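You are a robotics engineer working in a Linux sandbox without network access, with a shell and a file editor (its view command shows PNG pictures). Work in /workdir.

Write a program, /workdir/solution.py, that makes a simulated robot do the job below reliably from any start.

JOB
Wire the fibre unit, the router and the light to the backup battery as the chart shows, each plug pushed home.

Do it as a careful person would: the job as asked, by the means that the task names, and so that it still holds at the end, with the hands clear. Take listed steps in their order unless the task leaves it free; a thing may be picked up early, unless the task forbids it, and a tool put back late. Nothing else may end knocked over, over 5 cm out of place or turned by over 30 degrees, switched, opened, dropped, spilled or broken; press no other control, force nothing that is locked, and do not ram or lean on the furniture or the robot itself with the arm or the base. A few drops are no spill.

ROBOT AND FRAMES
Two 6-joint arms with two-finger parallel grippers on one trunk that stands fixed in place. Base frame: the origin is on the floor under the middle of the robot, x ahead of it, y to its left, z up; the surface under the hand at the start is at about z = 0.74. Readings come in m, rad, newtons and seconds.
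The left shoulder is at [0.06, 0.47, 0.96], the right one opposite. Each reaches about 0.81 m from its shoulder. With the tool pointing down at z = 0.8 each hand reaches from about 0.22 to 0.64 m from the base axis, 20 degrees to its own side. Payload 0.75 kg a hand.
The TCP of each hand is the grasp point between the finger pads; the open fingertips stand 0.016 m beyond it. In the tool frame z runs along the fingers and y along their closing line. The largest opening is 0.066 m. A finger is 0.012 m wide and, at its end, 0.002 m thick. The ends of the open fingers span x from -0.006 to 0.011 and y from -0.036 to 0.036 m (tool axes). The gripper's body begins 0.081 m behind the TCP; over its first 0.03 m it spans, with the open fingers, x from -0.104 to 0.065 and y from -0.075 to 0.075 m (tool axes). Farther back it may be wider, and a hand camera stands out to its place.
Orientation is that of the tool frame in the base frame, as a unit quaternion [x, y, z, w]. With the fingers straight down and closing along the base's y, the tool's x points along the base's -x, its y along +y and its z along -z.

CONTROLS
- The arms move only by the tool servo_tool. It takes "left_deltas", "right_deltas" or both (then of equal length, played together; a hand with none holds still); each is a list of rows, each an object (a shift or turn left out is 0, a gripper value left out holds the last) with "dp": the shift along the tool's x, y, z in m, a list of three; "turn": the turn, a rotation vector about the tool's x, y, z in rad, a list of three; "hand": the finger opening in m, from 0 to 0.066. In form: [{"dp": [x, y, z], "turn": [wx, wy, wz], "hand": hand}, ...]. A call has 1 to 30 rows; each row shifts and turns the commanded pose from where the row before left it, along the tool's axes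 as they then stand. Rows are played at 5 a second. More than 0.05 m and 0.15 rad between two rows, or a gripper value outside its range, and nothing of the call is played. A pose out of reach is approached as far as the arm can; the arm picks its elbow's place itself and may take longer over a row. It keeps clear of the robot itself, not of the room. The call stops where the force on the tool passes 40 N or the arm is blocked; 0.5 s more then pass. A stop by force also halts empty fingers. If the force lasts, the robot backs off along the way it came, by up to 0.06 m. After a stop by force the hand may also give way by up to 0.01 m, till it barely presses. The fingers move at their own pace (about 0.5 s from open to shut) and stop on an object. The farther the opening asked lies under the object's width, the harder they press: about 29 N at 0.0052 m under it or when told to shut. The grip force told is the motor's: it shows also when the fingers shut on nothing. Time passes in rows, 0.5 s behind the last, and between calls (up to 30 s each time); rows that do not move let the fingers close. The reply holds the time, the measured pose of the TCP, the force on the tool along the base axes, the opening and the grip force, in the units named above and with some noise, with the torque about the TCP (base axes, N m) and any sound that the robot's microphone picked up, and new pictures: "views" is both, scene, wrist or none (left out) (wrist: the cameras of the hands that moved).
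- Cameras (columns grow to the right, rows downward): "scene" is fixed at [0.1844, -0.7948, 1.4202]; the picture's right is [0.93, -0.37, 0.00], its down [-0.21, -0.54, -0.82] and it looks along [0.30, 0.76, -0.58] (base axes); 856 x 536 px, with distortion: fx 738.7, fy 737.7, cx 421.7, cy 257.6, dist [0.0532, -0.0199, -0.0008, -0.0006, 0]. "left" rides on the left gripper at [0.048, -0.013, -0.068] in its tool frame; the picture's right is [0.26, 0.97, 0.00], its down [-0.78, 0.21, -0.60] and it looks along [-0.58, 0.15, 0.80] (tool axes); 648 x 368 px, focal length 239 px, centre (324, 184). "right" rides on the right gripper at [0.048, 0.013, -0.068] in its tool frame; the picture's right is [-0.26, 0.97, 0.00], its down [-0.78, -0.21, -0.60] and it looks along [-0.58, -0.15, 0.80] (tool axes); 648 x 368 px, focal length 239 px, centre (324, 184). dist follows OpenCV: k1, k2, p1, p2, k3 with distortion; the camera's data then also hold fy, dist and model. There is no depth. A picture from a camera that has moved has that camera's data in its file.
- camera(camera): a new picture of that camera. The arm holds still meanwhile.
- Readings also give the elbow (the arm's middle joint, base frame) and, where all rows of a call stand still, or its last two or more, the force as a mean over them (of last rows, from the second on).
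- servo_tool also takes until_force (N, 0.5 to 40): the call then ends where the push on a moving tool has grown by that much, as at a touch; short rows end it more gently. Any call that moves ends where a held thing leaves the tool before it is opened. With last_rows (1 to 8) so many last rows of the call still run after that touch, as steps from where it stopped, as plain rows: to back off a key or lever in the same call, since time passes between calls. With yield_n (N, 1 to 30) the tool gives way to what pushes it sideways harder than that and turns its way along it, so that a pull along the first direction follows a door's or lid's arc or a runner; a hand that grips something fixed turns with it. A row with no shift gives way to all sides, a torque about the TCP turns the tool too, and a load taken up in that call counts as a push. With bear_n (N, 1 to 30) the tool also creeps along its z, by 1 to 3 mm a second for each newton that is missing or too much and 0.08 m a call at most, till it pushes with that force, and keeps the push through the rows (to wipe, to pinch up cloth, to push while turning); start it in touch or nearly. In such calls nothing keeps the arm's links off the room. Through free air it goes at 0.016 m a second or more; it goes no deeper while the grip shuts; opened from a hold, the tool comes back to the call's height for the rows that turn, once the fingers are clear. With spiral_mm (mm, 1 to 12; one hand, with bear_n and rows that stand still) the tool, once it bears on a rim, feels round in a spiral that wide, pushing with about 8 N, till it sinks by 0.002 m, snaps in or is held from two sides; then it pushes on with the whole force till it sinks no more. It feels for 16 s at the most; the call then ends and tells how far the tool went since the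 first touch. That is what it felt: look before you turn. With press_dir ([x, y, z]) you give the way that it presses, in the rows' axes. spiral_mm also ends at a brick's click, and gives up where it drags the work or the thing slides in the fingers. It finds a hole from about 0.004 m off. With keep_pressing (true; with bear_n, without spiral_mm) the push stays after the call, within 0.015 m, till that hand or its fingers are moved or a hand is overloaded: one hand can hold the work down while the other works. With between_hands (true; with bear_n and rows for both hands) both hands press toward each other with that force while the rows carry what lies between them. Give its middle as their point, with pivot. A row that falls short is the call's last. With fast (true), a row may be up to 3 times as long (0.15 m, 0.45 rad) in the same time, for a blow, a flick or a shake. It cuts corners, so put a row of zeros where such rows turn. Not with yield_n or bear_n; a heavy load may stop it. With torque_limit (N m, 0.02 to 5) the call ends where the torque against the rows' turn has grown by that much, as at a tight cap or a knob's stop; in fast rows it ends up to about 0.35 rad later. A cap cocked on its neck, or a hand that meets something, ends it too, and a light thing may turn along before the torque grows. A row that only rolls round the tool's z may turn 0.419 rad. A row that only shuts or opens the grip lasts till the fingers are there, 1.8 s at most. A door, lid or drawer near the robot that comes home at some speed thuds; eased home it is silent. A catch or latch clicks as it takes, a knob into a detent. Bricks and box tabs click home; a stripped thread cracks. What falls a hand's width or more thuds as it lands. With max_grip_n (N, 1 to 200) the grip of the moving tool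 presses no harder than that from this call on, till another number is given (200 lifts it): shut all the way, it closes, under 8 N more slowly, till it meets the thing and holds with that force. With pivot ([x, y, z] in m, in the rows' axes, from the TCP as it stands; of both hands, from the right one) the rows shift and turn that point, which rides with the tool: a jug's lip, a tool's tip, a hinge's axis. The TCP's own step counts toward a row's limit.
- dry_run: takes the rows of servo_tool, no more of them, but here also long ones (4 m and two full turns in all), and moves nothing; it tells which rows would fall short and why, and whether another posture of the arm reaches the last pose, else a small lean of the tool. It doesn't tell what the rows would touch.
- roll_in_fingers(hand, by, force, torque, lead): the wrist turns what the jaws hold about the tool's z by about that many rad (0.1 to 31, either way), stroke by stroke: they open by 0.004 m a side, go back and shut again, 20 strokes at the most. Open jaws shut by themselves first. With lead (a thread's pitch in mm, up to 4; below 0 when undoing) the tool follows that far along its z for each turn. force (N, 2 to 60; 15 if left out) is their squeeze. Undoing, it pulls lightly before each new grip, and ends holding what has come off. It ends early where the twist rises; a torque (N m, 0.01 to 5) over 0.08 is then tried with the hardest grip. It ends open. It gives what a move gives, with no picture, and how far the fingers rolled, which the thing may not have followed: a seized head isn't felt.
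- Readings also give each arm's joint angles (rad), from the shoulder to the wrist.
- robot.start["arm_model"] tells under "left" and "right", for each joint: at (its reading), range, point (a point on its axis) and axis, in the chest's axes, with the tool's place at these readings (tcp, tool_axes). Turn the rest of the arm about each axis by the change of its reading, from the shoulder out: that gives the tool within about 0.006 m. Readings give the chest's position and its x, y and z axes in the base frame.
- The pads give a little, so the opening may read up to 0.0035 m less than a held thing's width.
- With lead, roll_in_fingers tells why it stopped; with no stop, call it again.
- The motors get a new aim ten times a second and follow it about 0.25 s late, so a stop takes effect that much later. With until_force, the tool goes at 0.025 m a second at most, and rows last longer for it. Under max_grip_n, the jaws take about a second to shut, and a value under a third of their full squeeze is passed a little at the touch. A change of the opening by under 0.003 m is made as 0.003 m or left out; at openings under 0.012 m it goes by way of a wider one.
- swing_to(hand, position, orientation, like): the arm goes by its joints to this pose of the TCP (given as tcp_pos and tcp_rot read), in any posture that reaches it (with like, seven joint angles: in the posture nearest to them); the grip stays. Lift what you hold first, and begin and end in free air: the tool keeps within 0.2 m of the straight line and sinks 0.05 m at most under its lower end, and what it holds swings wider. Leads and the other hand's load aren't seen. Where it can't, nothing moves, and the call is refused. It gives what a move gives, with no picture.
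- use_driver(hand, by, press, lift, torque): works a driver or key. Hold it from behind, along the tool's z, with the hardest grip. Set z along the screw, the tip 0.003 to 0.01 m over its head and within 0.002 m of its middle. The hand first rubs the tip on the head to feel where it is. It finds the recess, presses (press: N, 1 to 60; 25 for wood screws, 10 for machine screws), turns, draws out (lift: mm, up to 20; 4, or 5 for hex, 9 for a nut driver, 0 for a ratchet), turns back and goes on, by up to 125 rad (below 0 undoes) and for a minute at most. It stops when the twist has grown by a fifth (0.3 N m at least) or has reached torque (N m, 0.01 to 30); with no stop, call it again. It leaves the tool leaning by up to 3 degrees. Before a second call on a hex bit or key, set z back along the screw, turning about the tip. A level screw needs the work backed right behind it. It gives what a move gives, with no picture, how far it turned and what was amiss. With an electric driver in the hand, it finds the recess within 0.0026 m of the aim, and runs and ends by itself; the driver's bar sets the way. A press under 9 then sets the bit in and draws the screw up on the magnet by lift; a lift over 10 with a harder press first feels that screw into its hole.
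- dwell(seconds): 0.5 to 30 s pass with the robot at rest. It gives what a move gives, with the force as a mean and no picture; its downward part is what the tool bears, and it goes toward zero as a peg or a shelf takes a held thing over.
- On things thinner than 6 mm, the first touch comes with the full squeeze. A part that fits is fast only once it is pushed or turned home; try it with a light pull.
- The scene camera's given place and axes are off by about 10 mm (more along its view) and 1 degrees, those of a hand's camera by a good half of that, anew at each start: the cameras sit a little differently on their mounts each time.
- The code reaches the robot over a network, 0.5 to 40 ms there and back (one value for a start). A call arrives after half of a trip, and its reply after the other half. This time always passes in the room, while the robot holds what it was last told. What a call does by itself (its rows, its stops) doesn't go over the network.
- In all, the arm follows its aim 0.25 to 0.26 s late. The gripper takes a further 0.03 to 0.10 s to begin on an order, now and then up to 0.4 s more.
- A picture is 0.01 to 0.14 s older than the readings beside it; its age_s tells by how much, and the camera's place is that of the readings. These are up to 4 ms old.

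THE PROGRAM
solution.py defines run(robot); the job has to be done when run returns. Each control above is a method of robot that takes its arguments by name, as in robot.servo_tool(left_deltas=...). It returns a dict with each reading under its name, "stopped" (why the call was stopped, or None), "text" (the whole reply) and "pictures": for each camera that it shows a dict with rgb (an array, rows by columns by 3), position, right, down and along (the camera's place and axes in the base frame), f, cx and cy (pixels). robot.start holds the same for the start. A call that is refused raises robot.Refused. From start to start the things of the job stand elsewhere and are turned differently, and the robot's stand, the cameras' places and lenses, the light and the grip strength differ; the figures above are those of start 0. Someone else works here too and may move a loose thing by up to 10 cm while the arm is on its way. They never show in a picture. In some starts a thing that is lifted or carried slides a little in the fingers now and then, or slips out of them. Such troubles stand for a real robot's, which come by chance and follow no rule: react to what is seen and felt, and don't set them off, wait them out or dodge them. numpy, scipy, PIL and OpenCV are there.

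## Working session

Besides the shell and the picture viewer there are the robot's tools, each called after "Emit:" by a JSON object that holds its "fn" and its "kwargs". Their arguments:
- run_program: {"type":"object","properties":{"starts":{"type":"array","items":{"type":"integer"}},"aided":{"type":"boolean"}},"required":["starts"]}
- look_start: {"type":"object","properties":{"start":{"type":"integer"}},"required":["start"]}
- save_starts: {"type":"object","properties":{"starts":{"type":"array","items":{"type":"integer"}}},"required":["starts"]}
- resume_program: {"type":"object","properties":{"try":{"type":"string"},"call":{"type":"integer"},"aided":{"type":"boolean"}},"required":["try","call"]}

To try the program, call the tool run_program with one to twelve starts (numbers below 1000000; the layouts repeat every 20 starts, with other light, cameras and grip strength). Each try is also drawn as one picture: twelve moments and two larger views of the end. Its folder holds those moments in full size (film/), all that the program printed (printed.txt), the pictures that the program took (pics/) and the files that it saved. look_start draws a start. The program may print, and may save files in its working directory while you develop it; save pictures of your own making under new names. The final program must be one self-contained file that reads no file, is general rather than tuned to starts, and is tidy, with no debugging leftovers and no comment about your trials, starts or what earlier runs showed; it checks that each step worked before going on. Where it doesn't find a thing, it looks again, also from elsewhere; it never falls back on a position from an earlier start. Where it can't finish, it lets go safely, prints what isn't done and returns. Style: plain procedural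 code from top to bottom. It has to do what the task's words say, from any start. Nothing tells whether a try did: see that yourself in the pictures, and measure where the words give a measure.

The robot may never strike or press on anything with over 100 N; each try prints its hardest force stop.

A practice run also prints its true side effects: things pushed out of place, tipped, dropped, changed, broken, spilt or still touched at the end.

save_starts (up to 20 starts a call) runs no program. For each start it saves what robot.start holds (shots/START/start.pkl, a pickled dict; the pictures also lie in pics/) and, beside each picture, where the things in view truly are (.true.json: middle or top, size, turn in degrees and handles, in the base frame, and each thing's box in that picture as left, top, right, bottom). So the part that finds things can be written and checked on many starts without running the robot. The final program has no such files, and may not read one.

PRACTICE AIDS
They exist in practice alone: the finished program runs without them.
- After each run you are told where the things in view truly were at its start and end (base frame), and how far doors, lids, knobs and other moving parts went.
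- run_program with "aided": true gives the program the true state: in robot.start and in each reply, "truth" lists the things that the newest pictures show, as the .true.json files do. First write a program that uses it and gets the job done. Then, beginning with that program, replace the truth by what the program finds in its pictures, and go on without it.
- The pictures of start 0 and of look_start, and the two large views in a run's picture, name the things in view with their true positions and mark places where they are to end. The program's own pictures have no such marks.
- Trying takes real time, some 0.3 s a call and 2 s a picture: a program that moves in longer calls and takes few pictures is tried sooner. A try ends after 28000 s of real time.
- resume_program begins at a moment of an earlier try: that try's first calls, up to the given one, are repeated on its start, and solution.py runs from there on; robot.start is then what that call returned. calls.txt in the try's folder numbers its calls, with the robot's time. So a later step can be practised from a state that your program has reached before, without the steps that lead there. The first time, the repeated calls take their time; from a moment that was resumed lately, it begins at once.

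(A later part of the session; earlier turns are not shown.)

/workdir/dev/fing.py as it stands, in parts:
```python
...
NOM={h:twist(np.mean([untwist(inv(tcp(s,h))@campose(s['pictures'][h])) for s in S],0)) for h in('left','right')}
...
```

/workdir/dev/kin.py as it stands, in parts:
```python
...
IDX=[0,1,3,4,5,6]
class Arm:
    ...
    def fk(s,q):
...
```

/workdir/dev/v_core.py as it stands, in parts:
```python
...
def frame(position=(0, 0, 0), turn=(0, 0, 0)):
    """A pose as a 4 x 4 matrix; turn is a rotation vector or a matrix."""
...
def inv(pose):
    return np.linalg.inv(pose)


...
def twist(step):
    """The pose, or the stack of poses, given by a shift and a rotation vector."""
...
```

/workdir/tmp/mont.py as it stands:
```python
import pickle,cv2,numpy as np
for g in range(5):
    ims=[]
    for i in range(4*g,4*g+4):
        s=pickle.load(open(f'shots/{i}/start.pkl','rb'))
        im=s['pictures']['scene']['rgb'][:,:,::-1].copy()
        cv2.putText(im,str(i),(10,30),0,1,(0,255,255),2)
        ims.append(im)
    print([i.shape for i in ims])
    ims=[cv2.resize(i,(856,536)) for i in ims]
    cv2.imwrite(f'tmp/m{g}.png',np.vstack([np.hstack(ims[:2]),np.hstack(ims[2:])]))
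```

```bash
cd /workdir; cat dev/v_core.py dev/v_row.py
```

```text
import itertools

import cv2
import numpy as np
from scipy.spatial.transform import Rotation

# ---------------------------------------------------------------- geometry

def unit(v):
    return v / np.linalg.norm(v, axis=-1, keepdims=True)


def frame(position=(0, 0, 0), turn=(0, 0, 0)):
    """A pose as a 4 x 4 matrix; turn is a rotation vector or a matrix."""
    pose = np.eye(4)
    turn = np.asarray(turn, float)
    pose[:3, :3] = (Rotation.from_rotvec(turn) if turn.ndim == 1 else Rotation.from_matrix(turn)).as_matrix()
    pose[:3, 3] = position
    return pose


def inv(pose):
    return np.linalg.inv(pose)


def carry(pose, points):
    """Points taken through one pose, or through each of a stack of poses."""
    return np.asarray(points, float) @ np.swapaxes(pose[..., :3, :3], -1, -2) + (
        pose[:3, 3] if pose.ndim == 2 else pose[:, None, :3, 3])


def twist(step):
    """The pose, or the stack of poses, given by a shift and a rotation vector."""
    step = np.asarray(step, float)
    pose = np.zeros(step.shape[:-1] + (4, 4))
    pose[..., :3, :3] = Rotation.from_rotvec(step[..., 3:]).as_matrix()
    pose[..., :3, 3] = step[..., :3]
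    pose[..., 3, 3] = 1
    return pose


def untwist(pose):
    return np.r_[pose[:3, 3], Rotation.from_matrix(pose[:3, :3]).as_rotvec()]


def box(xs, ys, zs, radius=0.0):
    """A convex part: the corners of a box and the radius by which they are rounded."""
    inner = [(min(s) + radius, max(s) - radius) for s in (xs, ys, zs)]
    return np.unique(np.array(list(itertools.product(*inner)), float), axis=0), radius


def disc(x, radius, y=0.0, z=0.0):
    a = np.arange(12) * np.pi / 6
    return np.c_[np.full(12, x), y + radius * np.cos(a), z + radius * np.sin(a)]


def rim(eye, part):
    """The edges of a convex part that form its outline from eye, with their outward normals."""
    corners, radius = part
    rays = corners - eye
    ahead = unit(unit(rays).mean(0))
    across = np.linalg.svd(ahead[None])[2][1:]
    flat = rays @ across.T / np.maximum(rays @ ahead, 1e-4)[:, None]
    across_out = np.sign(np.cross(across[0], across[1]) @ ahead)
    first = corners[cv2.convexHull(flat.astype(np.float32) * 1000, returnPoints=False).ravel()]
    second = np.roll(first, -1, 0)
    out = across_out * unit(np.cross(second - first, first - eye))
    return first + out * radius, second + out * radius, out


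def covered(eye, part, points, margin=0.0):
    """Which points lie, as seen from eye, within a part's outline widened by margin (rad)."""
    first, second, out = rim(eye, part)
    rays = unit(points - eye)
    inside = (rays @ unit(np.cross(second - eye, first - eye)).T
              * np.sign(np.sum(np.cross(second - eye, first - eye) * out, 1)) < margin).all(-1)
    centre = unit(part[0].mean(0) - eye)
    spread = np.arccos(np.clip(unit(np.r_[first, second] - eye) @ centre, -1, 1)).max()
    return inside & (rays @ centre > np.cos(spread + max(margin, 0) + 0.01))


def outline(eye, part, spacing, contrast=(0, 0, 0), weight=1.0, behind=()):
    """Rows of point, outward normal, expected colour step and weight along a part's visible outline."""
    rows = []
    for a, b, out in zip(*rim(eye, part)):
        length = np.linalg.norm(np.cross(unit(a - eye), unit(b - eye)))
        count = max(1, min(int(length / spacing), 14))
        for t in (np.arange(count) + 0.75) / (count + 0.5):
            rows.append(np.r_[a + t * (b - a), out, contrast, weight * min(1.0, length / spacing)])
    rows = np.array(rows)
    for other in behind:
        rows = rows[~covered(eye, other, rows[:, :3], 0.006)]
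    return rows


# ---------------------------------------------------------------- pictures

def project(view, points):
    """Pixels of points given in the camera's frame; what lies behind it falls off the picture."""
    depth = points[..., 2:]
    pixels = points[..., :2] / np.maximum(depth, 1e-3) * view['f'] + view['centre']
    return np.where(depth > 0.02, pixels, -99.0)


def sample(image, pixels):
    flat = pixels.reshape(-1, 2).astype(np.float32)
    padded = np.r_[flat, np.zeros((-len(flat) % 512 + 512, 2), np.float32)].reshape(-1, 512, 2)
    values = cv2.remap(image, padded, None, cv2.INTER_LINEAR, borderMode=cv2.BORDER_CONSTANT)
    return values.reshape(padded.size // 2, -1)[:len(flat)].reshape(pixels.shape[:-1] + image.shape[2:])


def find_edges(view, pose, rows, reach):
    """For each outline row: where the picture has that edge, its normal there, and whether it was in view."""
    pixels = project(view, carry(pose, rows[:, :3]))
    eye = inv(pose)[:3, 3]
    along = project(view, carry(pose, rows[:, :3] + 1e-4 * np.cross(rows[:, 3:6], unit(rows[:, :3] - eye)))) - pixels
    along = along / (np.linalg.norm(along, axis=1, keepdims=True) + 1e-9)
    normal = along[:, ::-1] * (1, -1)
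    outward = project(view, carry(pose, rows[:, :3] + 1e-4 * rows[:, 3:6])) - pixels
    normal *= np.sign(np.sum(normal * outward, 1))[:, None]
    steps = np.arange(-2 * reach - 2, 2 * reach + 2.1, 0.5)
    lines = pixels[:, None] + normal[:, None] * steps[:, None]
    colours = sum(sample(view['rgb'], lines + along[:, None] * side) for side in (-1, 0, 1)) / 3
    clear = sample(view['clear'], lines) > 0.99
    change = colours[:, :-2] - colours[:, 2:]
    strength = np.linalg.norm(change, axis=2)
    expected = np.einsum('nsc,nc->ns', change, rows[:, 6:9])
    known = np.abs(rows[:, 6:9]).sum(1, keepdims=True) > 0
    strength = np.where(known, np.maximum(expected, 0) / (np.linalg.norm(rows[:, 6:9], axis=1, keepdims=True) + 1e-9), strength)
    peak = (strength[:, 1:-1] >= strength[:, 2:]) & (strength[:, 1:-1] > strength[:, :-2]) & clear[:, :-4] & clear[:, 4:]
    best = 1 + (np.sqrt(strength[:, 1:-1]) * peak * np.exp(-0.5 * (steps[2:-2] / reach) ** 2)).argmax(1)
    index = np.arange(len(rows))
    before, at, after = (strength[index, best + k] for k in (-1, 0, 1))
    offset = steps[best + 1] + np.clip(0.25 * (before - after) / np.minimum(before - 2 * at + after, -1e-6), -0.5, 0.5)
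    seen = sample(view['clear'], pixels) > 0.99
    sure = seen * peak[index, best - 1] * np.clip((at - 1.5) / 5, 0, 1)
    return pixels + normal * offset[:, None], normal, seen, sure


def fit_outline(view, prior, spread, outlines, reaches, start=None, pivot=(0, 0, 0)):
    """Fit a thing's pose in the camera's frame to the picture's edges.

    spread is how far the pose may lie from prior, along and about the thing's axes at pivot.
    Gives the pose, the share of the outline in view that lies on an edge, how much of it is in view,
    and the information that the edges gave.
    """
    pose = prior if start is None else start
    shift = frame(pivot)
    stiffness = np.diag(1 / np.square(spread)) if np.ndim(spread) == 1 else np.linalg.inv(spread)
    for reach in reaches:
        rows = outlines(inv(pose)[:3, 3])
        found, normal, seen, sure = find_edges(view, pose, rows, reach)
        for _ in range(4):
            points = carry(pose, rows[:, :3])
            miss = np.sum((project(view, points) - found) * normal, 1)
            depth = np.maximum(points[:, 2:], 0.02)
            pull = view['f'] / depth * np.c_[normal, -np.sum(normal * points[:, :2], 1, keepdims=True) / depth]
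            pull = pull @ pose[:3, :3]
            slope = np.c_[pull, np.cross(rows[:, :3] - pivot, pull)]
            weight = rows[:, 9] * sure / (1 + (miss / (0.35 * reach)) ** 2) / (0.5 * reach) ** 2
            information = slope.T @ (weight[:, None] * slope)
            away = untwist(inv(prior @ shift) @ pose @ shift)
            step = -np.linalg.solve(information + stiffness, slope.T @ (weight * miss) + stiffness @ away)
            pose = pose @ shift @ twist(step) @ inv(shift)
    amount = np.sum(rows[:, 9] * seen)
    share = np.sum(rows[:, 9] * (sure > 0.2) * (np.abs(miss) < 1.0)) / (amount + 1e-9)
    return dict(pose=pose, share=share, amount=amount, information=information)


def search_pose(score, prior, spread, pivot=(0, 0, 0), rounds=10, count=200, caution=0.003):
    """The pose near prior that scores best, by sampling ever closer round the best samples."""
    random = np.random.default_rng(0)
    shift = frame(pivot)
    root = np.diag(spread) if np.ndim(spread) == 1 else np.linalg.cholesky(spread)
    mean, cover = np.zeros(6), np.eye(6)
    for _ in range(rounds):
        steps = random.multivariate_normal(mean, cover, count)
        scores = score(prior @ shift @ twist(steps @ root.T) @ inv(shift)) - caution * np.sum(steps ** 2, 1)
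        best = steps[np.argsort(-scores)[:count // 8]]
        mean, cover = best.mean(0), 0.7 * np.cov(best.T) + 0.3 * cover
    return prior @ shift @ twist(root @ mean) @ inv(shift)

# ---------------------------------------------------------------- shapes of the things
# The row's frame lies on the table under the devices' fronts: x into them, y to the left, z up.
DEVICES = {  # right side, left side, depth, height, colour of the front
    'fibre': (0.2040, 0.3171, 0.080, 0.068, (200, 190, 180)),
    'router': (0.0354, 0.1668, 0.094, 0.066, (55, 50, 48)),
    'battery': (-0.1804, -0.0033, 0.100, 0.0765, (60, 85, 60)),
    'light': (-0.2965, -0.2229, 0.072, 0.063, (170, 120, 25))}
SOCKET_HEIGHT = 0.0343
SOCKETS = {  # place along the row, the lead that the chart gives it, device, colour of its plate
    'fibre 9 V': (0.2890, 'red', 'fibre', (150, 140, 130)),
    'fibre data': (0.2330, 'blue', 'fibre', (180, 145, 60)),
    'router data': (0.1355, 'blue', 'router', (180, 145, 60)),
    'router 12 V': (0.0681, 'black', 'router', (150, 135, 120)),
    'battery 12 V': (-0.0358, 'black', 'battery', (150, 135, 120)),
    'battery 9 V': (-0.0916, 'red', 'battery', (150, 135, 120)),
    'battery 5 V': (-0.1472, 'white', 'battery', (150, 135, 120)),
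    'light 5 V': (-0.2600, 'white', 'light', (150, 135, 120))}
PLATE = (0.0130, 0.0100)
HOLES = {'red': (0.0031, 0.0031), 'black': (0.0031, 0.0031), 'white': (0.00665, 0.0028), 'blue': (0.0065, 0.00445)}
ROUND = ('red', 'black')
WOOD = (190, 145, 95)
DEVICE_PARTS = [box((0, depth), (right, left), (0, height), 0.0034) for right, left, depth, height, _ in DEVICES.values()]


def finger_parts(width):
    """Wedge and knuckle of both fingers in the tool's frame."""
    wedge = np.array([(-1.2, 0, 16.1), (-1.2, 1.6, 16.1), (8.5, 0.1, 16.4), (8.5, 1.6, 16.4),
                      (-22.5, 5.8, -42), (-22.5, 27.2, -42), (20.3, 4.9, -42), (20.3, 27.2, -42)]) / 1000
    knuckle = np.array([(18.1 + 12.5 * np.cos(a), y, -52.8 + 12.5 * np.sin(a)) for a in np.arange(12) * np.pi / 6 for y in (7, 25)]
                       + [(-20, 6, -36), (-34, 9, -75), (-34, 30, -75)]) / 1000
    return [((corners + (0, width / 2, 0)) * (1, side, 1), 0.0) for corners in (wedge, knuckle) for side in (-1, 1)]


def finger_outline(eye, width):
    rows = np.vstack([outline(eye, part, 0.015, (-1, -1, -1)) for part in finger_parts(width)[:2]])
    return rows[rows[:, 2] > -0.02]


def row_outline(eye):
    rows = []
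    for y, lead, device, plate_colour in SOCKETS.values():
        if eye[0] > -0.2 * abs(eye[1] - y):
            continue
        plate, hole = (box((0, 0), (y - w, y + w), (SOCKET_HEIGHT - h, SOCKET_HEIGHT + h)) for w, h in (PLATE, HOLES[lead]))
        if lead in ROUND:
            hole = disc(0, HOLES[lead][0] * 1.02, y, SOCKET_HEIGHT), 0.0
        rows.append(outline(eye, plate, 0.018, np.subtract(plate_colour, DEVICES[device][4])))
        rows.append(outline(eye, hole, 0.012, (-1, -1, -1)))
    for part in DEVICE_PARTS:
        nearer = [other for other in DEVICE_PARTS if abs(other[0][:, 1].mean() - eye[1]) < abs(part[0][:, 1].mean() - eye[1])]
        rows.append(outline(eye, part, 0.03, weight=0.15, behind=nearer))
    return np.vstack(rows)


def row_surface():
    """Points on the devices and on the table before them, and their rough colours."""
    points, colours = [], []
    for right, left, depth, height, colour in DEVICES.values():
        for y in np.arange(right + 0.003, left, 0.005):
            for z in np.arange(0.003, height, 0.005):
                plates = [s[3] for s in SOCKETS.values() if abs(y - s[0]) < PLATE[0] and abs(z - SOCKET_HEIGHT) < PLATE[1]]
                points.append((0, y, z))
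                colours.append(plates[0] if plates else colour)
            for x in np.arange(0.004, 0.6 * depth, 0.008):
                points.append((x, y, height))
                colours.append(np.multiply(colour, 1.25))
    for y in np.arange(-0.34, 0.36, 0.005):
        beside = not any(d[0] - 0.004 < y < d[1] + 0.004 for d in DEVICES.values())
        for x in (-0.005, -0.012, -0.02) + beside * (0.003, 0.01, 0.02):
            points.append((x, y, 0))
            colours.append(WOOD)
    return np.array(points), tones(np.array(colours))


def tones(rgb):
    """Brightness and two hues on a scale on which exposure and colour cast are mere offsets."""
    logs = np.log(np.asarray(rgb, np.float32) + 20)
    return np.stack([logs.mean(-1), 2 * (logs[..., 0] - logs[..., 1]), 1.5 * (logs[..., 1] - logs[..., 2])], -1)


ROW_POINTS, ROW_TONES = row_surface()


def row_likeness(view, prior):
    """A function that tells for poses of the row how well its colours agree with the picture."""
    image = cv2.GaussianBlur(tones(view['rgb']), (0, 0), 1.5)
    pixels = project(view, carry(prior, ROW_POINTS))
    near = np.flatnonzero((np.abs(pixels - view['centre']) < view['centre'] + 60).all(1))
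    near = np.random.default_rng(0).permutation(near)[:700]

    def score(poses):
        pixels = project(view, carry(poses, ROW_POINTS[near]))
        weight = sample(view['clear'], pixels)[..., None]
        total = weight.sum(1, keepdims=True) + 1e-6
        seen, model = ((t - (t * weight).sum(1, keepdims=True) / total) * weight for t in (sample(image, pixels), ROW_TONES[near]))
        return (seen * model).sum((1, 2)) / np.sqrt((seen ** 2).sum((1, 2)) * (model ** 2).sum((1, 2)) + 400)
    return score
```

```bash
cd /workdir; cat dev/lib0.py dev/kin.py dev/e3.py dev/fing.py dev/armfit.py
```

```text
import pickle, time
import numpy as np, cv2
from scipy.spatial.transform import Rotation as Rot
np.set_printoptions(precision=4, suppress=True, linewidth=200)
LOG = []; OUT = open('out.txt', 'w', buffering=1)
def pose(r, h):
    return np.array(r[h + '_tcp_pos']), Rot.from_quat(r[h + '_tcp_rot']).as_matrix()
def tool_rot(yaw, tilt, roll=0.0):
    down = np.diag([-1., 1., -1.])
    return Rot.from_euler('ZXY', [yaw, roll, -tilt]).as_matrix() @ down
def rows_to(p0, R0, p1, R1, step=0.04, turn=0.13, hand=None):
    rv = Rot.from_matrix(R0.T @ R1).as_rotvec()
    n = int(max(1, np.ceil(np.linalg.norm(p1 - p0) / step), np.ceil(np.linalg.norm(rv) / turn)))
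    rows = []; R = R0
    for i in range(n):
        row = {'dp': (R.T @ (p1 - p0) / n).tolist(), 'turn': (rv / n).tolist()}
        if hand is not None: row['hand'] = hand
        rows.append(row); R = R @ Rot.from_rotvec(rv / n).as_matrix()
    return rows
S = {}
def begin(robot):
    S['r'] = robot.start
    LOG.append(('start', {}, robot.start, ''))
    for h in ('left', 'right'): S[h] = pose(robot.start, h)
def call(robot, name, tag='', **kw):
    t = time.time()
    r = getattr(robot, name)(**kw)
    LOG.append((name, kw, r, tag))
    if 'left_tcp_pos' in r: S['r'] = r
    r['real'] = time.time() - t
    return r
def show(tag, r, h):
    p, R = pose(r, h)
    print(len(LOG) - 1, tag, 't', r['clock'], 'p', p, 'zxy', np.degrees(Rot.from_matrix(R @ np.diag([-1., 1., -1.])).as_euler('ZXY')).round(1), 'c-m', ((S[h][0] - p) * 1e3).round(1), 'F', r[h + '_contact_force'], 'w', r[h + '_grip_width'], r[h + '_grip_force'], r['stopped'], {k: v for k, v in r.items() if not k.startswith(('left', 'right', 'chest', 'text', 'truth', 'pictures', 'real', 'clock', 'stopped', 'cmd'))}, file=OUT)
def move(robot, h, p, R, hand=None, step=0.04, still=0, tag='', **kw):
    p0, R0 = S[h]
    rows = rows_to(p0, R0, np.array(p, float), R, hand=hand, step=step) + [{}] * still
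    S[h] = (np.array(p, float), R)
    while len(rows) > 30:
        call(robot, 'servo_tool', **{h + '_deltas': rows[:30]}); rows = rows[30:]
    r = call(robot, 'servo_tool', tag=tag, **{h + '_deltas': rows}, **kw)
    r['cmd'] = S[h]
    return r
def dump():
    pickle.dump(LOG, open('log.pkl', 'wb'))
import pickle,numpy as np
from scipy.spatial.transform import Rotation as Rot
np.set_printoptions(precision=4, suppress=True, linewidth=200)
IDX=[0,1,3,4,5,6]
class Arm:
    def __init__(s,start,h):
        m=start['arm_model'][h]
        s.q0=np.array(m['at'])[IDX]; s.rng=np.array(m['range'])[IDX]
        c=np.array(start['chest position'])
        s.pt=np.array(m['point'])[IDX]+c; s.ax=np.array(m['axis'])[IDX]; s.ax/=np.linalg.norm(s.ax,axis=1)[:,None]
        s.p0=np.array(m['tcp'])+c
        R=np.array(m['tool_axes']).T
        s.R0=Rot.from_matrix(R).as_matrix()
    def fk(s,q):
        R=np.eye(3);t=np.zeros(3);A=[];P=[]
        for j in range(6):
            A.append(R@s.ax[j]);P.append(R@s.pt[j]+t)
            Rj=Rot.from_rotvec(s.ax[j]*(q[j]-s.q0[j])).as_matrix()
            t=t+R@(s.pt[j]-Rj@s.pt[j]);R=R@Rj
        p=R@s.p0+t
        A=np.array(A);P=np.array(P)
        J=np.vstack([np.cross(A,p-P).T,A.T])
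        return p,R@s.R0,J
    def ik(s,p,R,q,it=30):
        q=np.array(q,float)
        for i in range(it):
            pp,RR,J=s.fk(q)
            e=np.r_[p-pp,Rot.from_matrix(R@RR.T).as_rotvec()]
            if np.abs(e).max()<1e-6:break
            dq=np.linalg.solve(J.T@J+1e-6*np.eye(6),J.T@e)
            q=np.clip(q+dq/max(1,np.abs(dq).max()/0.3),s.rng[:,0],s.rng[:,1])
        return q,np.abs(e).max()
def plugs(r, col):
    return [t for t in r['truth'] if t['name'] == col + ' plug']
def goto(robot, h, p, R, n=2, **kw):
    r = move(robot, h, p, R, still=2, **kw)
    for i in range(n):
        e = np.array(p) - pose(r, h)[0]
        r = move(robot, h, S[h][0] + e, R, still=2, **kw)
    return r
def run(robot):
    begin(robot)
    T = robot.start['truth']
    for h, col, k in (('left', 'blue', 1), ('left', 'black', 1), ('right', 'white', -1), ('right', 'red', -1)):
        s = 1 if h == 'left' else -1
        o = 'right' if h == 'left' else 'left'
        move(robot, o, [0.30, -s * 0.33, 1.0], tool_rot(0, 0))
        t = max(plugs(S['r'] if plugs(S['r'], col) and len(plugs(S['r'], col)) == 2 else robot.start, col), key=lambda t: k * t['centre'][1])
        yaw = np.radians(t['yaw'] + 90); yaw = (yaw + np.pi) % (2 * np.pi) - np.pi
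        R = tool_rot(yaw, 0.45)
        g = np.array(t['centre']) - R[:, 2] * 0.012
        move(robot, h, g + [0, 0, 0.12], tool_rot(0, 0.45), hand=0.04)
        r = move(robot, h, g + [0, 0, 0.07], R, still=2, views='wrist', tag='pre'); show('pre', r, h)
        r = goto(robot, h, g + [0, 0, 0.025], R); r = call(robot, 'camera', camera=h, tag='pre'); show('pre2', S['r'], h)
        for i in range(4):
            r = move(robot, h, S[h][0] - [0, 0, 0.01], R, still=2, step=0.005); show('down', r, h)
        r = call(robot, 'camera', camera=h, tag='low')
        r = call(robot, 'servo_tool', tag='grip', **{h + '_deltas': [{'hand': 0.0}, {}, {}]}, views='wrist'); show('grip', r, h)
        r = move(robot, h, g + [0, 0, 0.06], R, still=2, views='wrist', tag='held'); show('up', r, h)
        r = move(robot, h, [0.42, s * 0.13, 0.80], tool_rot(0, 0.45), still=2, views='wrist', tag='held'); show('front', r, h)
        print([t for t in r['truth'] if col in t['name']], file=OUT)
        r = move(robot, h, [0.40, s * 0.05, 0.83], tool_rot(0, 0.45), still=2, views='wrist', tag='held')
        r = move(robot, o, [0.41, -s * 0.07, 0.90], tool_rot(s * 1.57, 0.5), still=2, views='wrist', tag='side'); show('side', r, o)
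        move(robot, o, [0.30, -s * 0.33, 1.0], tool_rot(0, 0))
        r = move(robot, h, g + [0, 0, 0.06], R); r = move(robot, h, g + [0, 0, 0.004], R, still=2)
        r = call(robot, 'servo_tool', **{h + '_deltas': [{'hand': 0.04}, {}]})
        r = move(robot, h, g + [0, 0, 0.12], R, views='scene')
    dump()
import sys,pickle; sys.path.insert(0,'/workdir/dev')
from v_core import *
np.set_printoptions(precision=4, suppress=True, linewidth=200)
def tcp(r,h): return frame(r[h+'_tcp_pos'],Rotation.from_quat(r[h+'_tcp_rot']).as_matrix())
def campose(p): return frame(p['position'],np.array([p['right'],p['down'],p['along']]).T)
def mkview(p):
    return dict(rgb=cv2.GaussianBlur(p['rgb'].astype(np.float32),(0,0),.6),f=p['f'],centre=np.array([p['cx'],p['cy']])-.5,clear=np.pad(np.ones((364,644),np.float32),2))
S=[pickle.load(open(f'/workdir/shots/{i}/start.pkl','rb')) for i in range(20)]
NOM={h:twist(np.mean([untwist(inv(tcp(s,h))@campose(s['pictures'][h])) for s in S],0)) for h in('left','right')}
# xf xr z y0 thick | xf xr thick at z=-.03
M0=np.array([-.0022,.0079,.018,0,.0012,-.0108,.0184,.0195,.002,.003,.018,0.0])
def fingers(m,w):
    o=[]
    for s in(-1,1):
        c=[(x,s*(w/2+m[3]+y),z) for x,y,z in((m[0],m[11],m[10]),(m[0],m[4],m[10]),(m[1],0,m[2]),(m[1],m[4],m[2]),(m[5],m[8],-.03),(m[5],m[7],-.03),(m[6],m[9],-.03),(m[6],m[7],-.03))]
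        o.append((np.array(c),0.))
    return o
def outl(m,w,eye):
    F=fingers(m,w);r=np.vstack([outline(eye,f,.015,(-1,-1,-1)) for f in F]);return r[r[:,2]>-.02]
if __name__=='__main__':
    for h in NOM:print(h,untwist(NOM[h]))
    G=[]
    for st in(0,1,4,14):
        L=pickle.load(open(f'/workdir/runs/003_start{st}/log.pkl','rb'))
        for h in NOM:
            G.append([h,[(mkview(r['pictures'][h]),r[h+'_grip_width']) for n,kw,r,t in L if t=='fing' and h in r['pictures'] and r[h+'_grip_width']>.01]])
    for s in S[5:14]:
        for h in NOM:G.append([h,[(mkview(s['pictures'][h]),s[h+'_grip_width'])]])
    m=M0.copy()
    for g in G:
        h,V=g;eye=NOM[h][:3,3]
        def score(P):
            t=0
            for v,w in V:
                r=outl(m,w,eye);im=cv2.GaussianBlur(np.log(v['rgb'].mean(2)+20),(0,0),1.5)
                t=t+np.clip(sample(im,project(v,carry(P,r[:,:3]+.0015*r[:,3:6])))-sample(im,project(v,carry(P,r[:,:3]-.0015*r[:,3:6]))),-1,1).mean(1)
            return t/len(V)
        g.append(search_pose(score,inv(NOM[h]),[.004]*3+[.01]*3,eye))
    for it,reach in enumerate([8,8,6,6,4,4,3,3,2,2,2,1.5,1.5,1.5,1,1,1,1,1,1]):
        n=len(m);A=np.zeros((n+6*len(G),)*2);b=np.zeros(len(A));rs=[]
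        for k,(h,V,P) in enumerate(G):
            sh=frame(NOM[h][:3,3]);ix=np.r_[np.arange(n),n+6*k+np.arange(6)];eye=inv(P)[:3,3]
            for v,w in V:
                r=outl(m,w,eye);q,nn,seen,sure=find_edges(v,P,r,reach)
                # express points as combination of vertices
                Vt=np.vstack([f[0] for f in fingers(m,w)]);W=np.zeros((len(r),16))
                prs=[(i,j) for i in range(16) for j in range(i) if i//8==j//8]
                for a,pt in enumerate(r[:,:3]):
                    i,j=min(prs,key=lambda e:np.linalg.norm(pt-Vt[e[0]])+np.linalg.norm(pt-Vt[e[1]])-np.linalg.norm(Vt[e[0]]-Vt[e[1]]));t=np.linalg.norm(pt-Vt[i])/np.linalg.norm(Vt[i]-Vt[j]);W[a,i]=1-t;W[a,j]=t
                f=lambda x:((project(v,carry(P@sh@twist(x[n:])@inv(sh),W@np.vstack([f[0] for f in fingers(m+x[:n],w)])))-q)*nn).sum(1)
                e=f(np.zeros(n+6));J=np.array([(f(d*1e-6)-e)/1e-6 for d in np.eye(n+6)]).T;wt=sure/(1+(e/(.35*reach))**2)/(.5*reach)**2
                A[np.ix_(ix,ix)]+=J.T@(wt[:,None]*J);b[ix]+=J.T@(wt*e);rs.append(np.median(np.abs(e)))
            sg=1/np.square([.004]*3+[.008]*3);A[ix[n:],ix[n:]]+=sg;b[ix[n:]]+=sg*untwist(inv(inv(NOM[h])@sh)@P@sh)
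        A[np.arange(n),np.arange(n)]+=1/.01**2
        x=-np.linalg.solve(A,b);m+=x[:n]
        for k,g in enumerate(G):sh=frame(NOM[g[0]][:3,3]);g[2]=g[2]@sh@twist(x[n+6*k:n+6*k+6])@inv(sh)
        print(it,(m*1e3).round(2),np.median(rs).round(2),np.max(rs).round(2))
    E=np.array([untwist(inv(inv(NOM[h])@frame(NOM[h][:3,3]))@P@frame(NOM[h][:3,3])) for h,V,P in G])*([1e3]*3+[57.3]*3);print(E[:8].round(2),E.mean(0),E.std(0))
    pickle.dump((m,[g[2] for g in G]),open('/workdir/tmp/fing.pkl','wb'))
import time
from plugba import *
exec(open('/workdir/dev/v_row.py').read())
from kin import Arm,IDX
m_,D=pickle.load(open('/workdir/tmp/ba2.pkl','rb'))
ROW={0:(.511,-.033),1:(.55,-.034),4:(.511,-.038),14:(.507,.01)}
out=[]
for si,st in enumerate((0,1,4,14)):
    L=pickle.load(open(f'/workdir/runs/003_start{st}/log.pkl','rb'))
    for h in NOM:
        k=si*2+(h=='right');E=np.eye(4);qs=[]
        for i,(n,kw,r,tag) in enumerate(L):
            if tag not in('dev','pick') or h not in r['pictures']:continue
            p=r['pictures'][h];v=mkview(p);v['clear']=clearmask(PP[k],.066,k)
            tool=campose(p)@inv(NOM[h]);row=frame([*ROW[st],.74]);P=PP[k]@inv(tool@E)@row;piv=(inv(row)@tool)[:3,3]
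            sp=[.01,.01,.006,.05,.05,.05];t=time.time()
            Q=search_pose(row_likeness(v,P),P,sp,piv);f=max((fit_outline(v,P,sp,row_outline,[6,4,3,2,1.5,1,1],q,piv) for q in(Q,P)),key=lambda f:f['share']*f['amount'])
            true=row@inv(f['pose'])@PP[k]
            if f['share']>.7 and tag=='dev':E=inv(tool)@true
            out.append(dict(st=st,h=h,tag=tag,r={a:b for a,b in r.items() if a!='pictures'},tool=tool,true=inv(row)@true,f=f,piv=piv,start=L[0][2]['arm_model']));qs.append((round(f['share'],2),int(f['amount'])))
        print(st,h,' '.join(f'{a}/{b}' for a,b in qs),round(time.time()-t,2))
pickle.dump(out,open('/workdir/tmp/armfit.pkl','wb'))
```

```bash
cd /workdir; cat dev/plugba.py dev/e2.py dev/tagmont.py dev/mont.py; python3 - <<'E'
import pickle
s=pickle.load(open('shots/0/start.pkl','rb'))
print(s.keys()); print(s['arm_model']['left']); print({k:v for k,v in s['pictures']['left'].items() if k!='rgb'})
E
cat shots/0/*scene*.true.json 2>/dev/null | head -50; ls shots/0 shots/0/pics
```

```text
from fing import *
m,PP=pickle.load(open('/workdir/tmp/fing.pkl','rb'))
def fparts(w):
    o=[]
    for s in(-1,1):
        a=np.arange(12)*np.pi/6
        o.append((np.array([(x,s*(w/2+y),z) for x,y,z in((-.0012,0,.0161),(-.0012,.0016,.0161),(.0085,.0001,.0164),(.0085,.0016,.0164),(-.0225,.0058,-.042),(-.0225,.027,-.042),(.0203,.0049,-.042),(.0203,.027,-.042))]),0.))
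        o.append((np.array([(.0181+.0125*np.cos(t),s*(w/2+y),-.0528+.0125*np.sin(t)) for t in a for y in(.007,.025)]+[(x,s*(w/2+y),z) for x,y,z in((-.02,.006,-.036),(-.034,.009,-.075),(-.034,.03,-.075))]),0.))
    return o
CM={}
def clearmask(P,w,key):
    key=(key,round(w,3))
    if key not in CM:
        u,v=np.meshgrid(np.arange(648),np.arange(368));d=np.stack([(u-323.5)/238.6,(v-183.5)/238.6,u*0+1],-1).reshape(-1,3);Q=inv(P);pts=carry(Q,d)
        M=np.any([covered(Q[:3,3],f,pts,.006) for f in fparts(w)],0).reshape(u.shape);CM[key]=(~M).astype(np.float32)*np.pad(np.ones((364,644),np.float32),2)
    return CM[key]
# W H L rad | tipL tipW tipH tiprad | bootL r0 r1
D0={'barrel':[.013,.013,.026,.0015,.010,.0055,.0055,.002,.012,.004,.003],'white':[.017,.013,.025,.0015,.010,.012,.0045,.0005,.012,.004,.003],'blue':[.016,.013,.026,.0015,.013,.0117,.008,.0005,.012,.004,.003]}
def pparts(d):
    def bx(xs,ys,zs,r): return np.array(list(itertools.product(*[(s[0]+r,s[1]-r) for s in(xs,ys,zs)]))),r
    tip=bx((-.003,d[4]),(-d[5]/2,d[5]/2),(-d[6]/2,d[6]/2),d[7])
    return [bx((-d[2],0),(-d[0]/2,d[0]/2),(-d[1]/2,d[1]/2),d[3]),tip,(np.r_[disc(-d[2],d[9]),disc(-d[2]-d[8],d[10])],0.)]
CON={'red':(0,-1,-.3),'blue':(-1,-.3,.5),'black':(-1,-1,-.5),'white':(-.5,0,1)}
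def poutl(d,col,eye):
    b,t,k=pparts(d);cab=(np.r_[disc(-d[2]-d[8],.002),disc(-d[2]-d[8]-.01,.002)],0.)
    return np.vstack([outline(eye,b,.012,CON[col],1,[t,k] if eye[0]>0 else [k])if eye[0]>0 or 1 else 0,outline(eye,t,.012,(0,0,0),.7,[b]),outline(eye,k,.012,CON[col],.7,[b,cab])])
def like(rgb,col):
    L=np.log(rgb+8);w=np.median(L[(L[...,0]-L[...,2]>.35)&(L[...,0]-L[...,1]<.45)&(rgb[...,0]>90)],0);l=L-w;sg=lambda x:1/(1+np.exp(-x))
    rg=l[...,0]-l[...,1];br=l[...,2]-l[...,0]
    return {'red':sg((rg-.35)/.07),'blue':sg((br-1.05)/.1),'white':sg((br-.28)/.05)*sg((l[...,1]+.6)/.1)*sg((1-br)/.1),'black':sg((-l[...,1]-.85)/.12)*sg((br-.1)/.07)*sg((1-br)/.1)}[col].astype(np.float32)
if __name__=='__main__':
  obs={k:[] for k in D0}
  for run,st in(('004',0),('003',0),('003',1),('003',4),('003',14)):
    L=pickle.load(open(f'/workdir/runs/{run}_start{st}/log.pkl','rb'));W={}
    for i,(n,kw,r,tag) in enumerate(L):
        for h in NOM: W[h]=r.get(h+'_grip_width',W.get(h))
        for h in NOM:
            if h not in r['pictures'] or tag not in('pre','low','dev','pick'):continue
            p=r['pictures'][h];k=[0,1,4,14].index(st)*2+(h=='right')
            for t in r['truth']:
                if 'plug' not in t['name'] or t['tilt']!=90:continue
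                col=t['name'].split()[0];kind=col if col in D0 else 'barrel';d=D0[kind]
                P=inv(campose(p))@frame(t['centre'],[0,0,np.radians(t['yaw']+90)])@frame([.013,0,0]);dist=np.linalg.norm(P[:3,3])
                v=mkview(p);v['clear']=clearmask(PP[k],W[h],k)
                if dist>.17 or sample(v['clear'],project(v,carry(P,np.array([[.01,0,0],[-.035,0,0],[-.012,.015,0],[-.012,-.015,0]])))).min()<1:continue
                lk=cv2.GaussianBlur(like(v['rgb'],col),(0,0),1.5);eye=inv(P)[:3,3];b,tp,kk=pparts(d);rows=outline(eye,b,.01,behind=[kk])
                ins=np.r_[rows[:,:3]-.002*rows[:,3:6],[[x,0,0] for x in np.linspace(-.04,-.004,20)]];out=rows[:,:3]+.003*rows[:,3:6]
                sc=lambda Q:sample(lk,project(v,carry(Q,ins))).mean(1)-sample(lk,project(v,carry(Q,out))).mean(1)
                Q=search_pose(sc,P,[.012,.012,.005,.04,.04,.1],(-.013,0,0));s=sc(Q[None])[0]
                if s>.6:obs[kind].append([v,col,Q,Q,s])
  tiles=[]
  for kind,O in obs.items():
    d=np.array(D0[kind]);n=len(d);print(kind,len(O))
    for reach in[4,3,3,2,2,2,1.5,1.5,1.5,1,1,1]:
        A=np.zeros((n,n));bb=np.zeros(n);sh=[]
        for o in O:
            v,col,P0,P,_=o;f=fit_outline(v,P0,[.01,.01,.01,.05,.05,.1],lambda e:poutl(d,col,e),[reach]*2,P,(-.013,0,0));o[3]=P=f['pose'];o[4]=f['share'];eye=inv(P)[:3,3]
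            rows=poutl(d,col,eye);q,nn,seen,sure=find_edges(v,P,rows,reach)
            # support-function derivative: which part owns each row
            pp=pparts(d);sup=lambda ps:np.array([(rows[:,3:6]@c.T).max(1)+r for c,r in ps]);S0=sup(pp);own=np.abs(S0-(rows[:,:3]*rows[:,3:6]).sum(1)).argmin(0);ar=np.arange(len(rows))
            g=lambda x:((project(v,carry(P@twist(x[n:]),rows[:,:3]+rows[:,3:6]*(sup(pparts(d+x[:n]))-S0)[own,ar][:,None]))-q)*nn).sum(1)
            e=g(np.zeros(n+6));J=np.array([(g(z*1e-6)-g(-z*1e-6))/2e-6 for z in np.eye(n+6)]).T;wt=rows[:,9]*sure/(1+(e/(.35*reach))**2)/(.5*reach)**2
            H=J.T@(wt[:,None]*J);gr=J.T@(wt*e);Hx=np.linalg.inv(H[n:,n:]+np.diag(1/np.square([.01,.01,.01,.05,.05,.1])));A+=H[:n,:n]-H[:n,n:]@Hx@H[n:,:n];bb+=gr[:n]-H[:n,n:]@Hx@gr[n:]
        pr=np.full(n,1/.0005**2);pr[0]=1e14;d-=np.linalg.solve(A+np.diag(pr),bb);d[7]=np.clip(d[7],.0002,min(d[5],d[6])/2-1e-5)
    print((d*1e3).round(2),'total',(d[2]+d[4]+d[8]).round(4),np.median([o[4] for o in O]))
    for v,col,_,P,s in sorted(O,key=lambda o:o[3][2,3])[:24:3]:
        c=project(v,carry(P,[[-.013,0,0]]))[0];z=3.;M=np.array([[z,0,105-z*c[0]],[0,z,105-z*c[1]]]);im=cv2.warpAffine(v['rgb'],M,(210,210),flags=cv2.INTER_CUBIC).clip(0,255).astype(np.uint8)[:,:,::-1].copy()
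        for u in project(v,carry(P,poutl(d,col,inv(P)[:3,3])[:,:3])):cv2.circle(im,tuple(np.round((u-c)*z+105).astype(int)),1,(0,255,0),-1)
        tiles.append(im)
    while len(tiles)%8:tiles.append(tiles[0]*0)
  cv2.imwrite('/workdir/tmp/a.png',np.vstack([np.hstack(tiles[i:i+8]) for i in range(0,len(tiles),8)]))
def run(robot):
    begin(robot)
    rng = np.random.default_rng(int(robot.start['left_tcp_pos'][0] * 1e4))
    for h, s in (('left', 1), ('right', -1)):
        o = 'right' if h == 'left' else 'left'
        move(robot, o, [0.30, -s * 0.33, 1.0], tool_rot(0, 0))
        for y in (0.33, 0.26, 0.2, 0.14, 0.08, 0.03):
            for x, z, tl in ((0.38, 0.88, 0.35), (0.45, 0.81, 0.55)):
                r = move(robot, h, [x, s * y, z], tool_rot(rng.uniform(-.2, .2), tl + rng.uniform(-.1, .1)), still=3, views='wrist', tag='dev')
        for y, yaw in ((0.1, -1.5), (0.0, -1.5), (0.2, 0), (0.3, 1.4), (0.2, 1.4)):
            r = move(robot, h, [0.38, s * y, 0.84], tool_rot(s * yaw, 0.5), still=3, views='wrist', tag='pick'); show('', r, h)
        for w in (0.05, 0.035, 0.02, 0.0, 0.066):
            r = call(robot, 'servo_tool', tag='fing', **{h + '_deltas': [{'hand': w}, {}, {}]}, views='wrist')
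        move(robot, h, [0.30, s * 0.33, 1.0], tool_rot(0, 0), views='scene')
    dump()
import sys,pickle,cv2,numpy as np
# tagmont.py rundir tags(comma) cols scale [x0 y0 x1 y1] [first last]
L=pickle.load(open(sys.argv[1]+'/log.pkl','rb'));tags=sys.argv[2].split(',');cols=int(sys.argv[3]);sc=float(sys.argv[4])
b=list(map(int,sys.argv[5:9])) or [0,0,648,368];rg=list(map(int,sys.argv[9:11])) or [0,9999]
ims=[]
for i,(n,kw,r,tag) in enumerate(L):
    if (tag in tags or str(i) in tags) and rg[0]<=i<=rg[1]:
        for c,p in r.get('pictures',{}).items():
            im=p['rgb'][::-1,::-1,::-1][b[1]:b[3],b[0]:b[2]] if c!='scene' else p['rgb'][:,:,::-1]
            im=cv2.resize(im,(int((b[2]-b[0])*sc),int((b[3]-b[1])*sc)),interpolation=cv2.INTER_CUBIC if sc>1 else cv2.INTER_AREA)
            cv2.putText(im,f'{i} {tag}',(4,14),0,0.5,(0,255,255),1);ims.append(im)
while len(ims)%cols: ims.append(ims[0]*0)
cv2.imwrite('/workdir/tmp/a.png',np.vstack([np.hstack(ims[i:i+cols]) for i in range(0,len(ims),cols)]))
import sys,cv2,numpy as np
# usage: mont.py out cols scale files...
out,cols,sc=sys.argv[1],int(sys.argv[2]),float(sys.argv[3])
ims=[]
for f in sys.argv[4:]:
    im=cv2.imread(f)
    if ('left' in f or 'right' in f) and im.shape[:2]==(368,648): im=im[::-1,::-1].copy()
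    im=cv2.resize(im,(int(648*sc),int(368*sc)),interpolation=cv2.INTER_CUBIC if sc>1 else cv2.INTER_AREA)
    cv2.putText(im,f.split('/')[-1][:-4],(4,14),0,0.5,(0,255,255),1)
    ims.append(im)
while len(ims)%cols: ims.append(ims[0]*0)
cv2.imwrite(out,np.vstack([np.hstack(ims[i:i+cols]) for i in range(0,len(ims),cols)]))
dict_keys(['stopped', 'text', 'clock', 'left_tcp_pos', 'left_tcp_rot', 'left_contact_force', 'left_torque', 'left_grip_width', 'left_grip_force', 'left_joint angles', 'left_elbow', 'right_tcp_pos', 'right_tcp_rot', 'right_contact_force', 'right_torque', 'right_grip_width', 'right_grip_force', 'right_joint angles', 'right_elbow', 'chest position', 'chest axes', 'pictures', 'arm_model'])
{'at': [0.94161, 0.46705, 0.0, 1.15401, 0.0007, 1.53484, 0.93916], 'range': [[-3.05433, 3.05433], [-1.81514, 1.22173], [0.0, 0.0], [0.03491, 3.10669], [-3.05433, 3.05433], [-1.8326, 2.19911], [-3.05433, 3.05433]], 'point': [[0.06, 0.47, -0.0481], [0.06, 0.47, 0.0], [0.06, 0.47, 0.0], [0.1708, 0.3178, 0.2411], [0.2883, 0.1563, 0.231], [0.3471, 0.0756, 0.226], [0.3461, 0.0767, 0.1213]], 'axis': [[0.0, 0.0, -1.0], [0.8085, 0.5884, 0.0], [0.0, 0.0, 0.0], [0.8085, 0.5884, 0.0], [-0.5877, 0.8075, 0.0501], [0.8085, 0.5885, -0.0006], [0.0089, -0.0111, 0.9999]], 'slides': [False, False, False, False, False, False, False], 'tcp': [0.3454, 0.0778, 0.0263], 'tool_axes': [[-1.0, 0.0017, 0.0081], [0.0018, 0.9999, 0.0111], [-0.0081, 0.0111, -0.9999]]}
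{'position': array([0.299 , 0.0655, 1.0538]), 'right': array([-0.254 ,  0.9671,  0.0131]), 'down': array([0.7801, 0.1969, 0.5938]), 'along': array([ 0.5717,  0.1612, -0.8045]), 'f': 238.6, 'cx': 324.0, 'cy': 184.0, 'age_s': 0.113}
shots/0:
pics
start.pkl

shots/0/pics:
000_left.json
000_left.png
000_left.true.json
000_right.json
000_right.png
000_right.true.json
000_scene.json
000_scene.png
000_scene.true.json
```

View /workdir/start0/pics/000_scene.png

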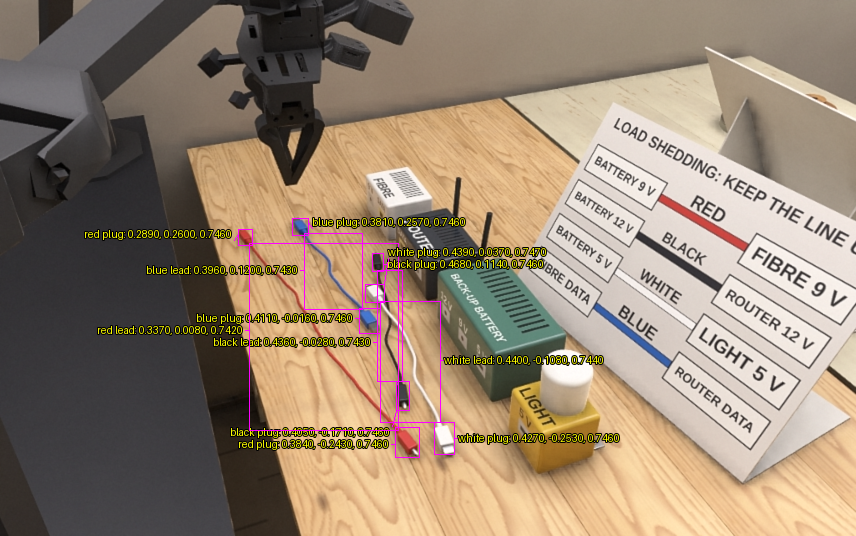

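```bash
cd /workdir; python3 dev/tagmont.py runs/004_start0 pre,grip,held 4 0.62 0 0 648 368 0 50; cat > dev/armmodel.py <<'E'
import pickle,sys
from fing import *
from kin import Arm,IDX
from scipy.optimize import least_squares
O=pickle.load(open('/workdir/tmp/armfit.pkl','rb'))
for st in(0,1,4,14):
  for h in NOM:
    D=[o for o in O if o['st']==st and o['h']==h and o['f']['share']>.8]
    A=Arm(dict(arm_model=D[0]['start'],**{'chest position':D[0]['r']['chest position']}),h)
    def res(x,mode,raw=False):
        row=frame(x[:3],[0,0,x[3]]);out=[]
        for o in D:
            q=np.array(o['r'][h+'_joint angles'])[IDX];p,R,J=A.fk(q)
            dq=x[4:10].copy()
            if mode>0:
                # gravity torque proxy
                g=J[2,:]
                dq=dq+x[10:16]*g
            p2,R2,_=A.fk(q+dq)
            T=frame(p2,R2)@inv(frame(p,R))@o['tool']
            if mode>1:T=T@twist(x[16:22])
            est=inv(row)@T   # tool in row frame
            e=np.r_[est[:3,3]-o['true'][:3,3],Rotation.from_matrix(est[:3,:3]@o['true'][:3,:3].T).as_rotvec()]
            if raw:out.append(e);continue
            C=np.linalg.inv(o['f']['information']+np.eye(6)*1e2)*4+np.diag(np.square([.0007]*3+[.003]*3))
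            out.append(np.linalg.solve(np.linalg.cholesky(C),e))
        if raw:return np.array(out)
        return np.r_[np.concatenate(out),x[4:10]/.05,x[10:16]/.05,x[16:19]/.002,x[19:22]/.02,x[3]/.01,(x[2]-.74)/.01]
    for mode in(0,1,2):
        x0=np.r_[.52,0,.74,np.zeros(19)];s=least_squares(res,x0,args=(mode,));e=res(s.x,mode,True)*([1e3]*3+[57.3]*3)
        print(st,h,mode,len(D),'row',s.x[:4].round(3),'dq',np.degrees(s.x[4:10]).round(1),'rms',e.std(0).round(2), s.x[10:16].round(3) if mode==1 else (s.x[16:22]*([1e3]*3+[57.3]*3)).round(1) if mode==2 else '')
E
cd dev; python3 armmodel.py
```

```text
0 left 0 16 row [ 0.514 -0.035  0.742  0.   ] dq [ 0.2  0.1 -0.2 -1.2 -2.3 -1.1] rms [0.74 0.73 0.95 0.54 0.43 0.19] 
0 left 1 16 row [ 0.514 -0.034  0.744  0.   ] dq [ 0.3 -0.5  0.  -1.2 -2.2 -1.1] rms [0.81 0.63 0.87 0.5  0.45 0.19] [ 0.    -0.01  -0.002  0.021  0.051 -0.   ]
0 left 2 16 row [ 0.514 -0.034  0.742  0.   ] dq [ 0.2 -0.  -0.3 -1.2 -2.4 -1. ] rms [0.81 0.58 0.84 0.5  0.47 0.19] [-0.9 -0.4  0.3 -0.  -0.2  0.2]
0 right 0 17 row [ 0.512 -0.037  0.745  0.   ] dq [-0.4 -0.4  0.1  1.4 -2.3  4.9] rms [1.34 1.55 1.2  0.3  0.39 0.66] 
0 right 1 17 row [ 0.512 -0.037  0.746  0.   ] dq [-0.5 -0.7 -0.2  1.4 -2.2  4.8] rms [1.37 1.51 1.14 0.27 0.39 0.66] [-0.    -0.004 -0.017  0.013  0.04   0.   ]
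0 right 2 17 row [ 0.51  -0.038  0.745  0.   ] dq [-0.4 -0.5 -0.   1.5 -2.3  4.2] rms [1.33 1.4  1.1  0.17 0.36 0.66] [-0.5 -0.3 -0.7 -0.  -0.5  0.6]
1 left 0 15 row [ 0.554 -0.039  0.744 -0.001] dq [-0.7 -0.4  0.1  2.4 -0.3  2.7] rms [1.37 3.06 1.07 0.41 0.41 0.88] 
1 left 1 15 row [ 0.553 -0.038  0.747 -0.   ] dq [-0.7 -2.   1.5  2.5 -0.3  2.7] rms [1.39 3.   1.11 0.4  0.43 0.88] [-0.    -0.034  0.046  0.047 -0.006 -0.   ]
1 left 2 15 row [ 0.553 -0.038  0.744 -0.001] dq [-0.7 -1.2  1.   2.5 -0.4  2.3] rms [1.35 2.98 1.1  0.4  0.47 0.88] [-0.7  0.7  0.5  0.2 -0.1 -0.4]
1 right 0 17 row [ 0.56  -0.041  0.744 -0.   ] dq [ 0.5  0.8 -1.3 -2.7  0.4 -2.6] rms [1.15 1.13 1.84 0.21 0.67 0.29] 
1 right 1 17 row [ 0.559 -0.042  0.747 -0.   ] dq [ 0.5 -0.2 -0.7 -2.6  0.5 -2.6] rms [1.3  1.16 1.83 0.19 0.66 0.29] [-0.    -0.02   0.016  0.014  0.012  0.   ]
1 right 2 17 row [ 0.556 -0.042  0.746 -0.   ] dq [ 0.7 -0.4 -0.5 -2.6  0.4 -2.2] rms [1.17 1.01 1.78 0.12 0.61 0.27] [ 0.1 -0.4  0.1  0.1 -0.4 -0.3]
4 left 0 16 row [ 0.501 -0.037  0.739 -0.   ] dq [-0.1  0.3  0.1 -0.1  0.7  1.7] rms [0.89 0.77 0.83 0.26 0.23 0.39] 
4 left 1 16 row [ 0.501 -0.036  0.741 -0.   ] dq [-0.1 -0.4  0.2 -0.1  0.8  1.7] rms [0.89 0.84 0.79 0.24 0.24 0.39] [ 0.    -0.012 -0.009  0.009  0.035 -0.   ]
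4 left 2 16 row [ 0.502 -0.036  0.74  -0.   ] dq [-0.2 -0.1 -0.1 -0.   0.7  1.4] rms [0.89 0.83 0.77 0.24 0.23 0.39] [-0.6 -0.3  0.6 -0.  -0.2 -0.2]
4 right 0 17 row [ 0.512 -0.037  0.743  0.001] dq [-1.   0.1 -0.6  2.5 -1.1 -1.5] rms [0.7  0.9  0.8  0.2  0.37 0.19] 
4 right 1 17 row [ 0.513 -0.037  0.745  0.001] dq [-1.  -0.2 -0.9  2.5 -1.  -1.5] rms [0.74 0.83 0.84 0.14 0.37 0.17] [-0.    -0.003 -0.025  0.027  0.069  0.   ]
4 right 2 17 row [ 0.51  -0.038  0.745  0.001] dq [-0.8 -0.3 -0.6  2.6 -1.2 -1.2] rms [0.65 0.63 0.89 0.15 0.36 0.17] [-0.6 -0.5 -0.5  0.1 -0.5 -0.1]
14 left 0 17 row [ 0.503  0.012  0.743 -0.001] dq [-0.8 -0.8  0.6  3.1 -0.2 -1.9] rms [1.01 1.2  0.7  0.16 0.36 0.25] 
14 left 1 17 row [ 0.503  0.012  0.743 -0.001] dq [-0.8 -0.9  0.9  3.1 -0.2 -1.9] rms [0.98 1.18 0.68 0.15 0.36 0.25] [-0.    -0.005  0.013  0.021 -0.004  0.   ]
14 left 2 17 row [ 0.504  0.012  0.741 -0.001] dq [-0.9 -0.1  0.3  3.2 -0.3 -1.8] rms [1.01 1.16 0.67 0.14 0.37 0.24] [-1.1 -0.2 -0.   0.1 -0.2  0.3]
14 right 0 17 row [0.503 0.013 0.743 0.   ] dq [-0.3 -0.2  0.3  0.8  0.   1. ] rms [1.8  0.88 0.47 0.13 0.25 0.19] 
14 right 1 17 row [0.502 0.012 0.744 0.   ] dq [-0.3 -0.6  0.4  0.8  0.1  1. ] rms [1.84 0.84 0.5  0.12 0.25 0.19] [ 0.    -0.008 -0.003  0.021  0.012  0.   ]
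14 right 2 17 row [0.501 0.012 0.742 0.   ] dq [-0.2 -0.5  0.3  0.9 -0.2  0.9] rms [1.84 0.76 0.53 0.11 0.28 0.19] [-0.6 -0.2  0.8  0.1 -0.3  0.2]
```

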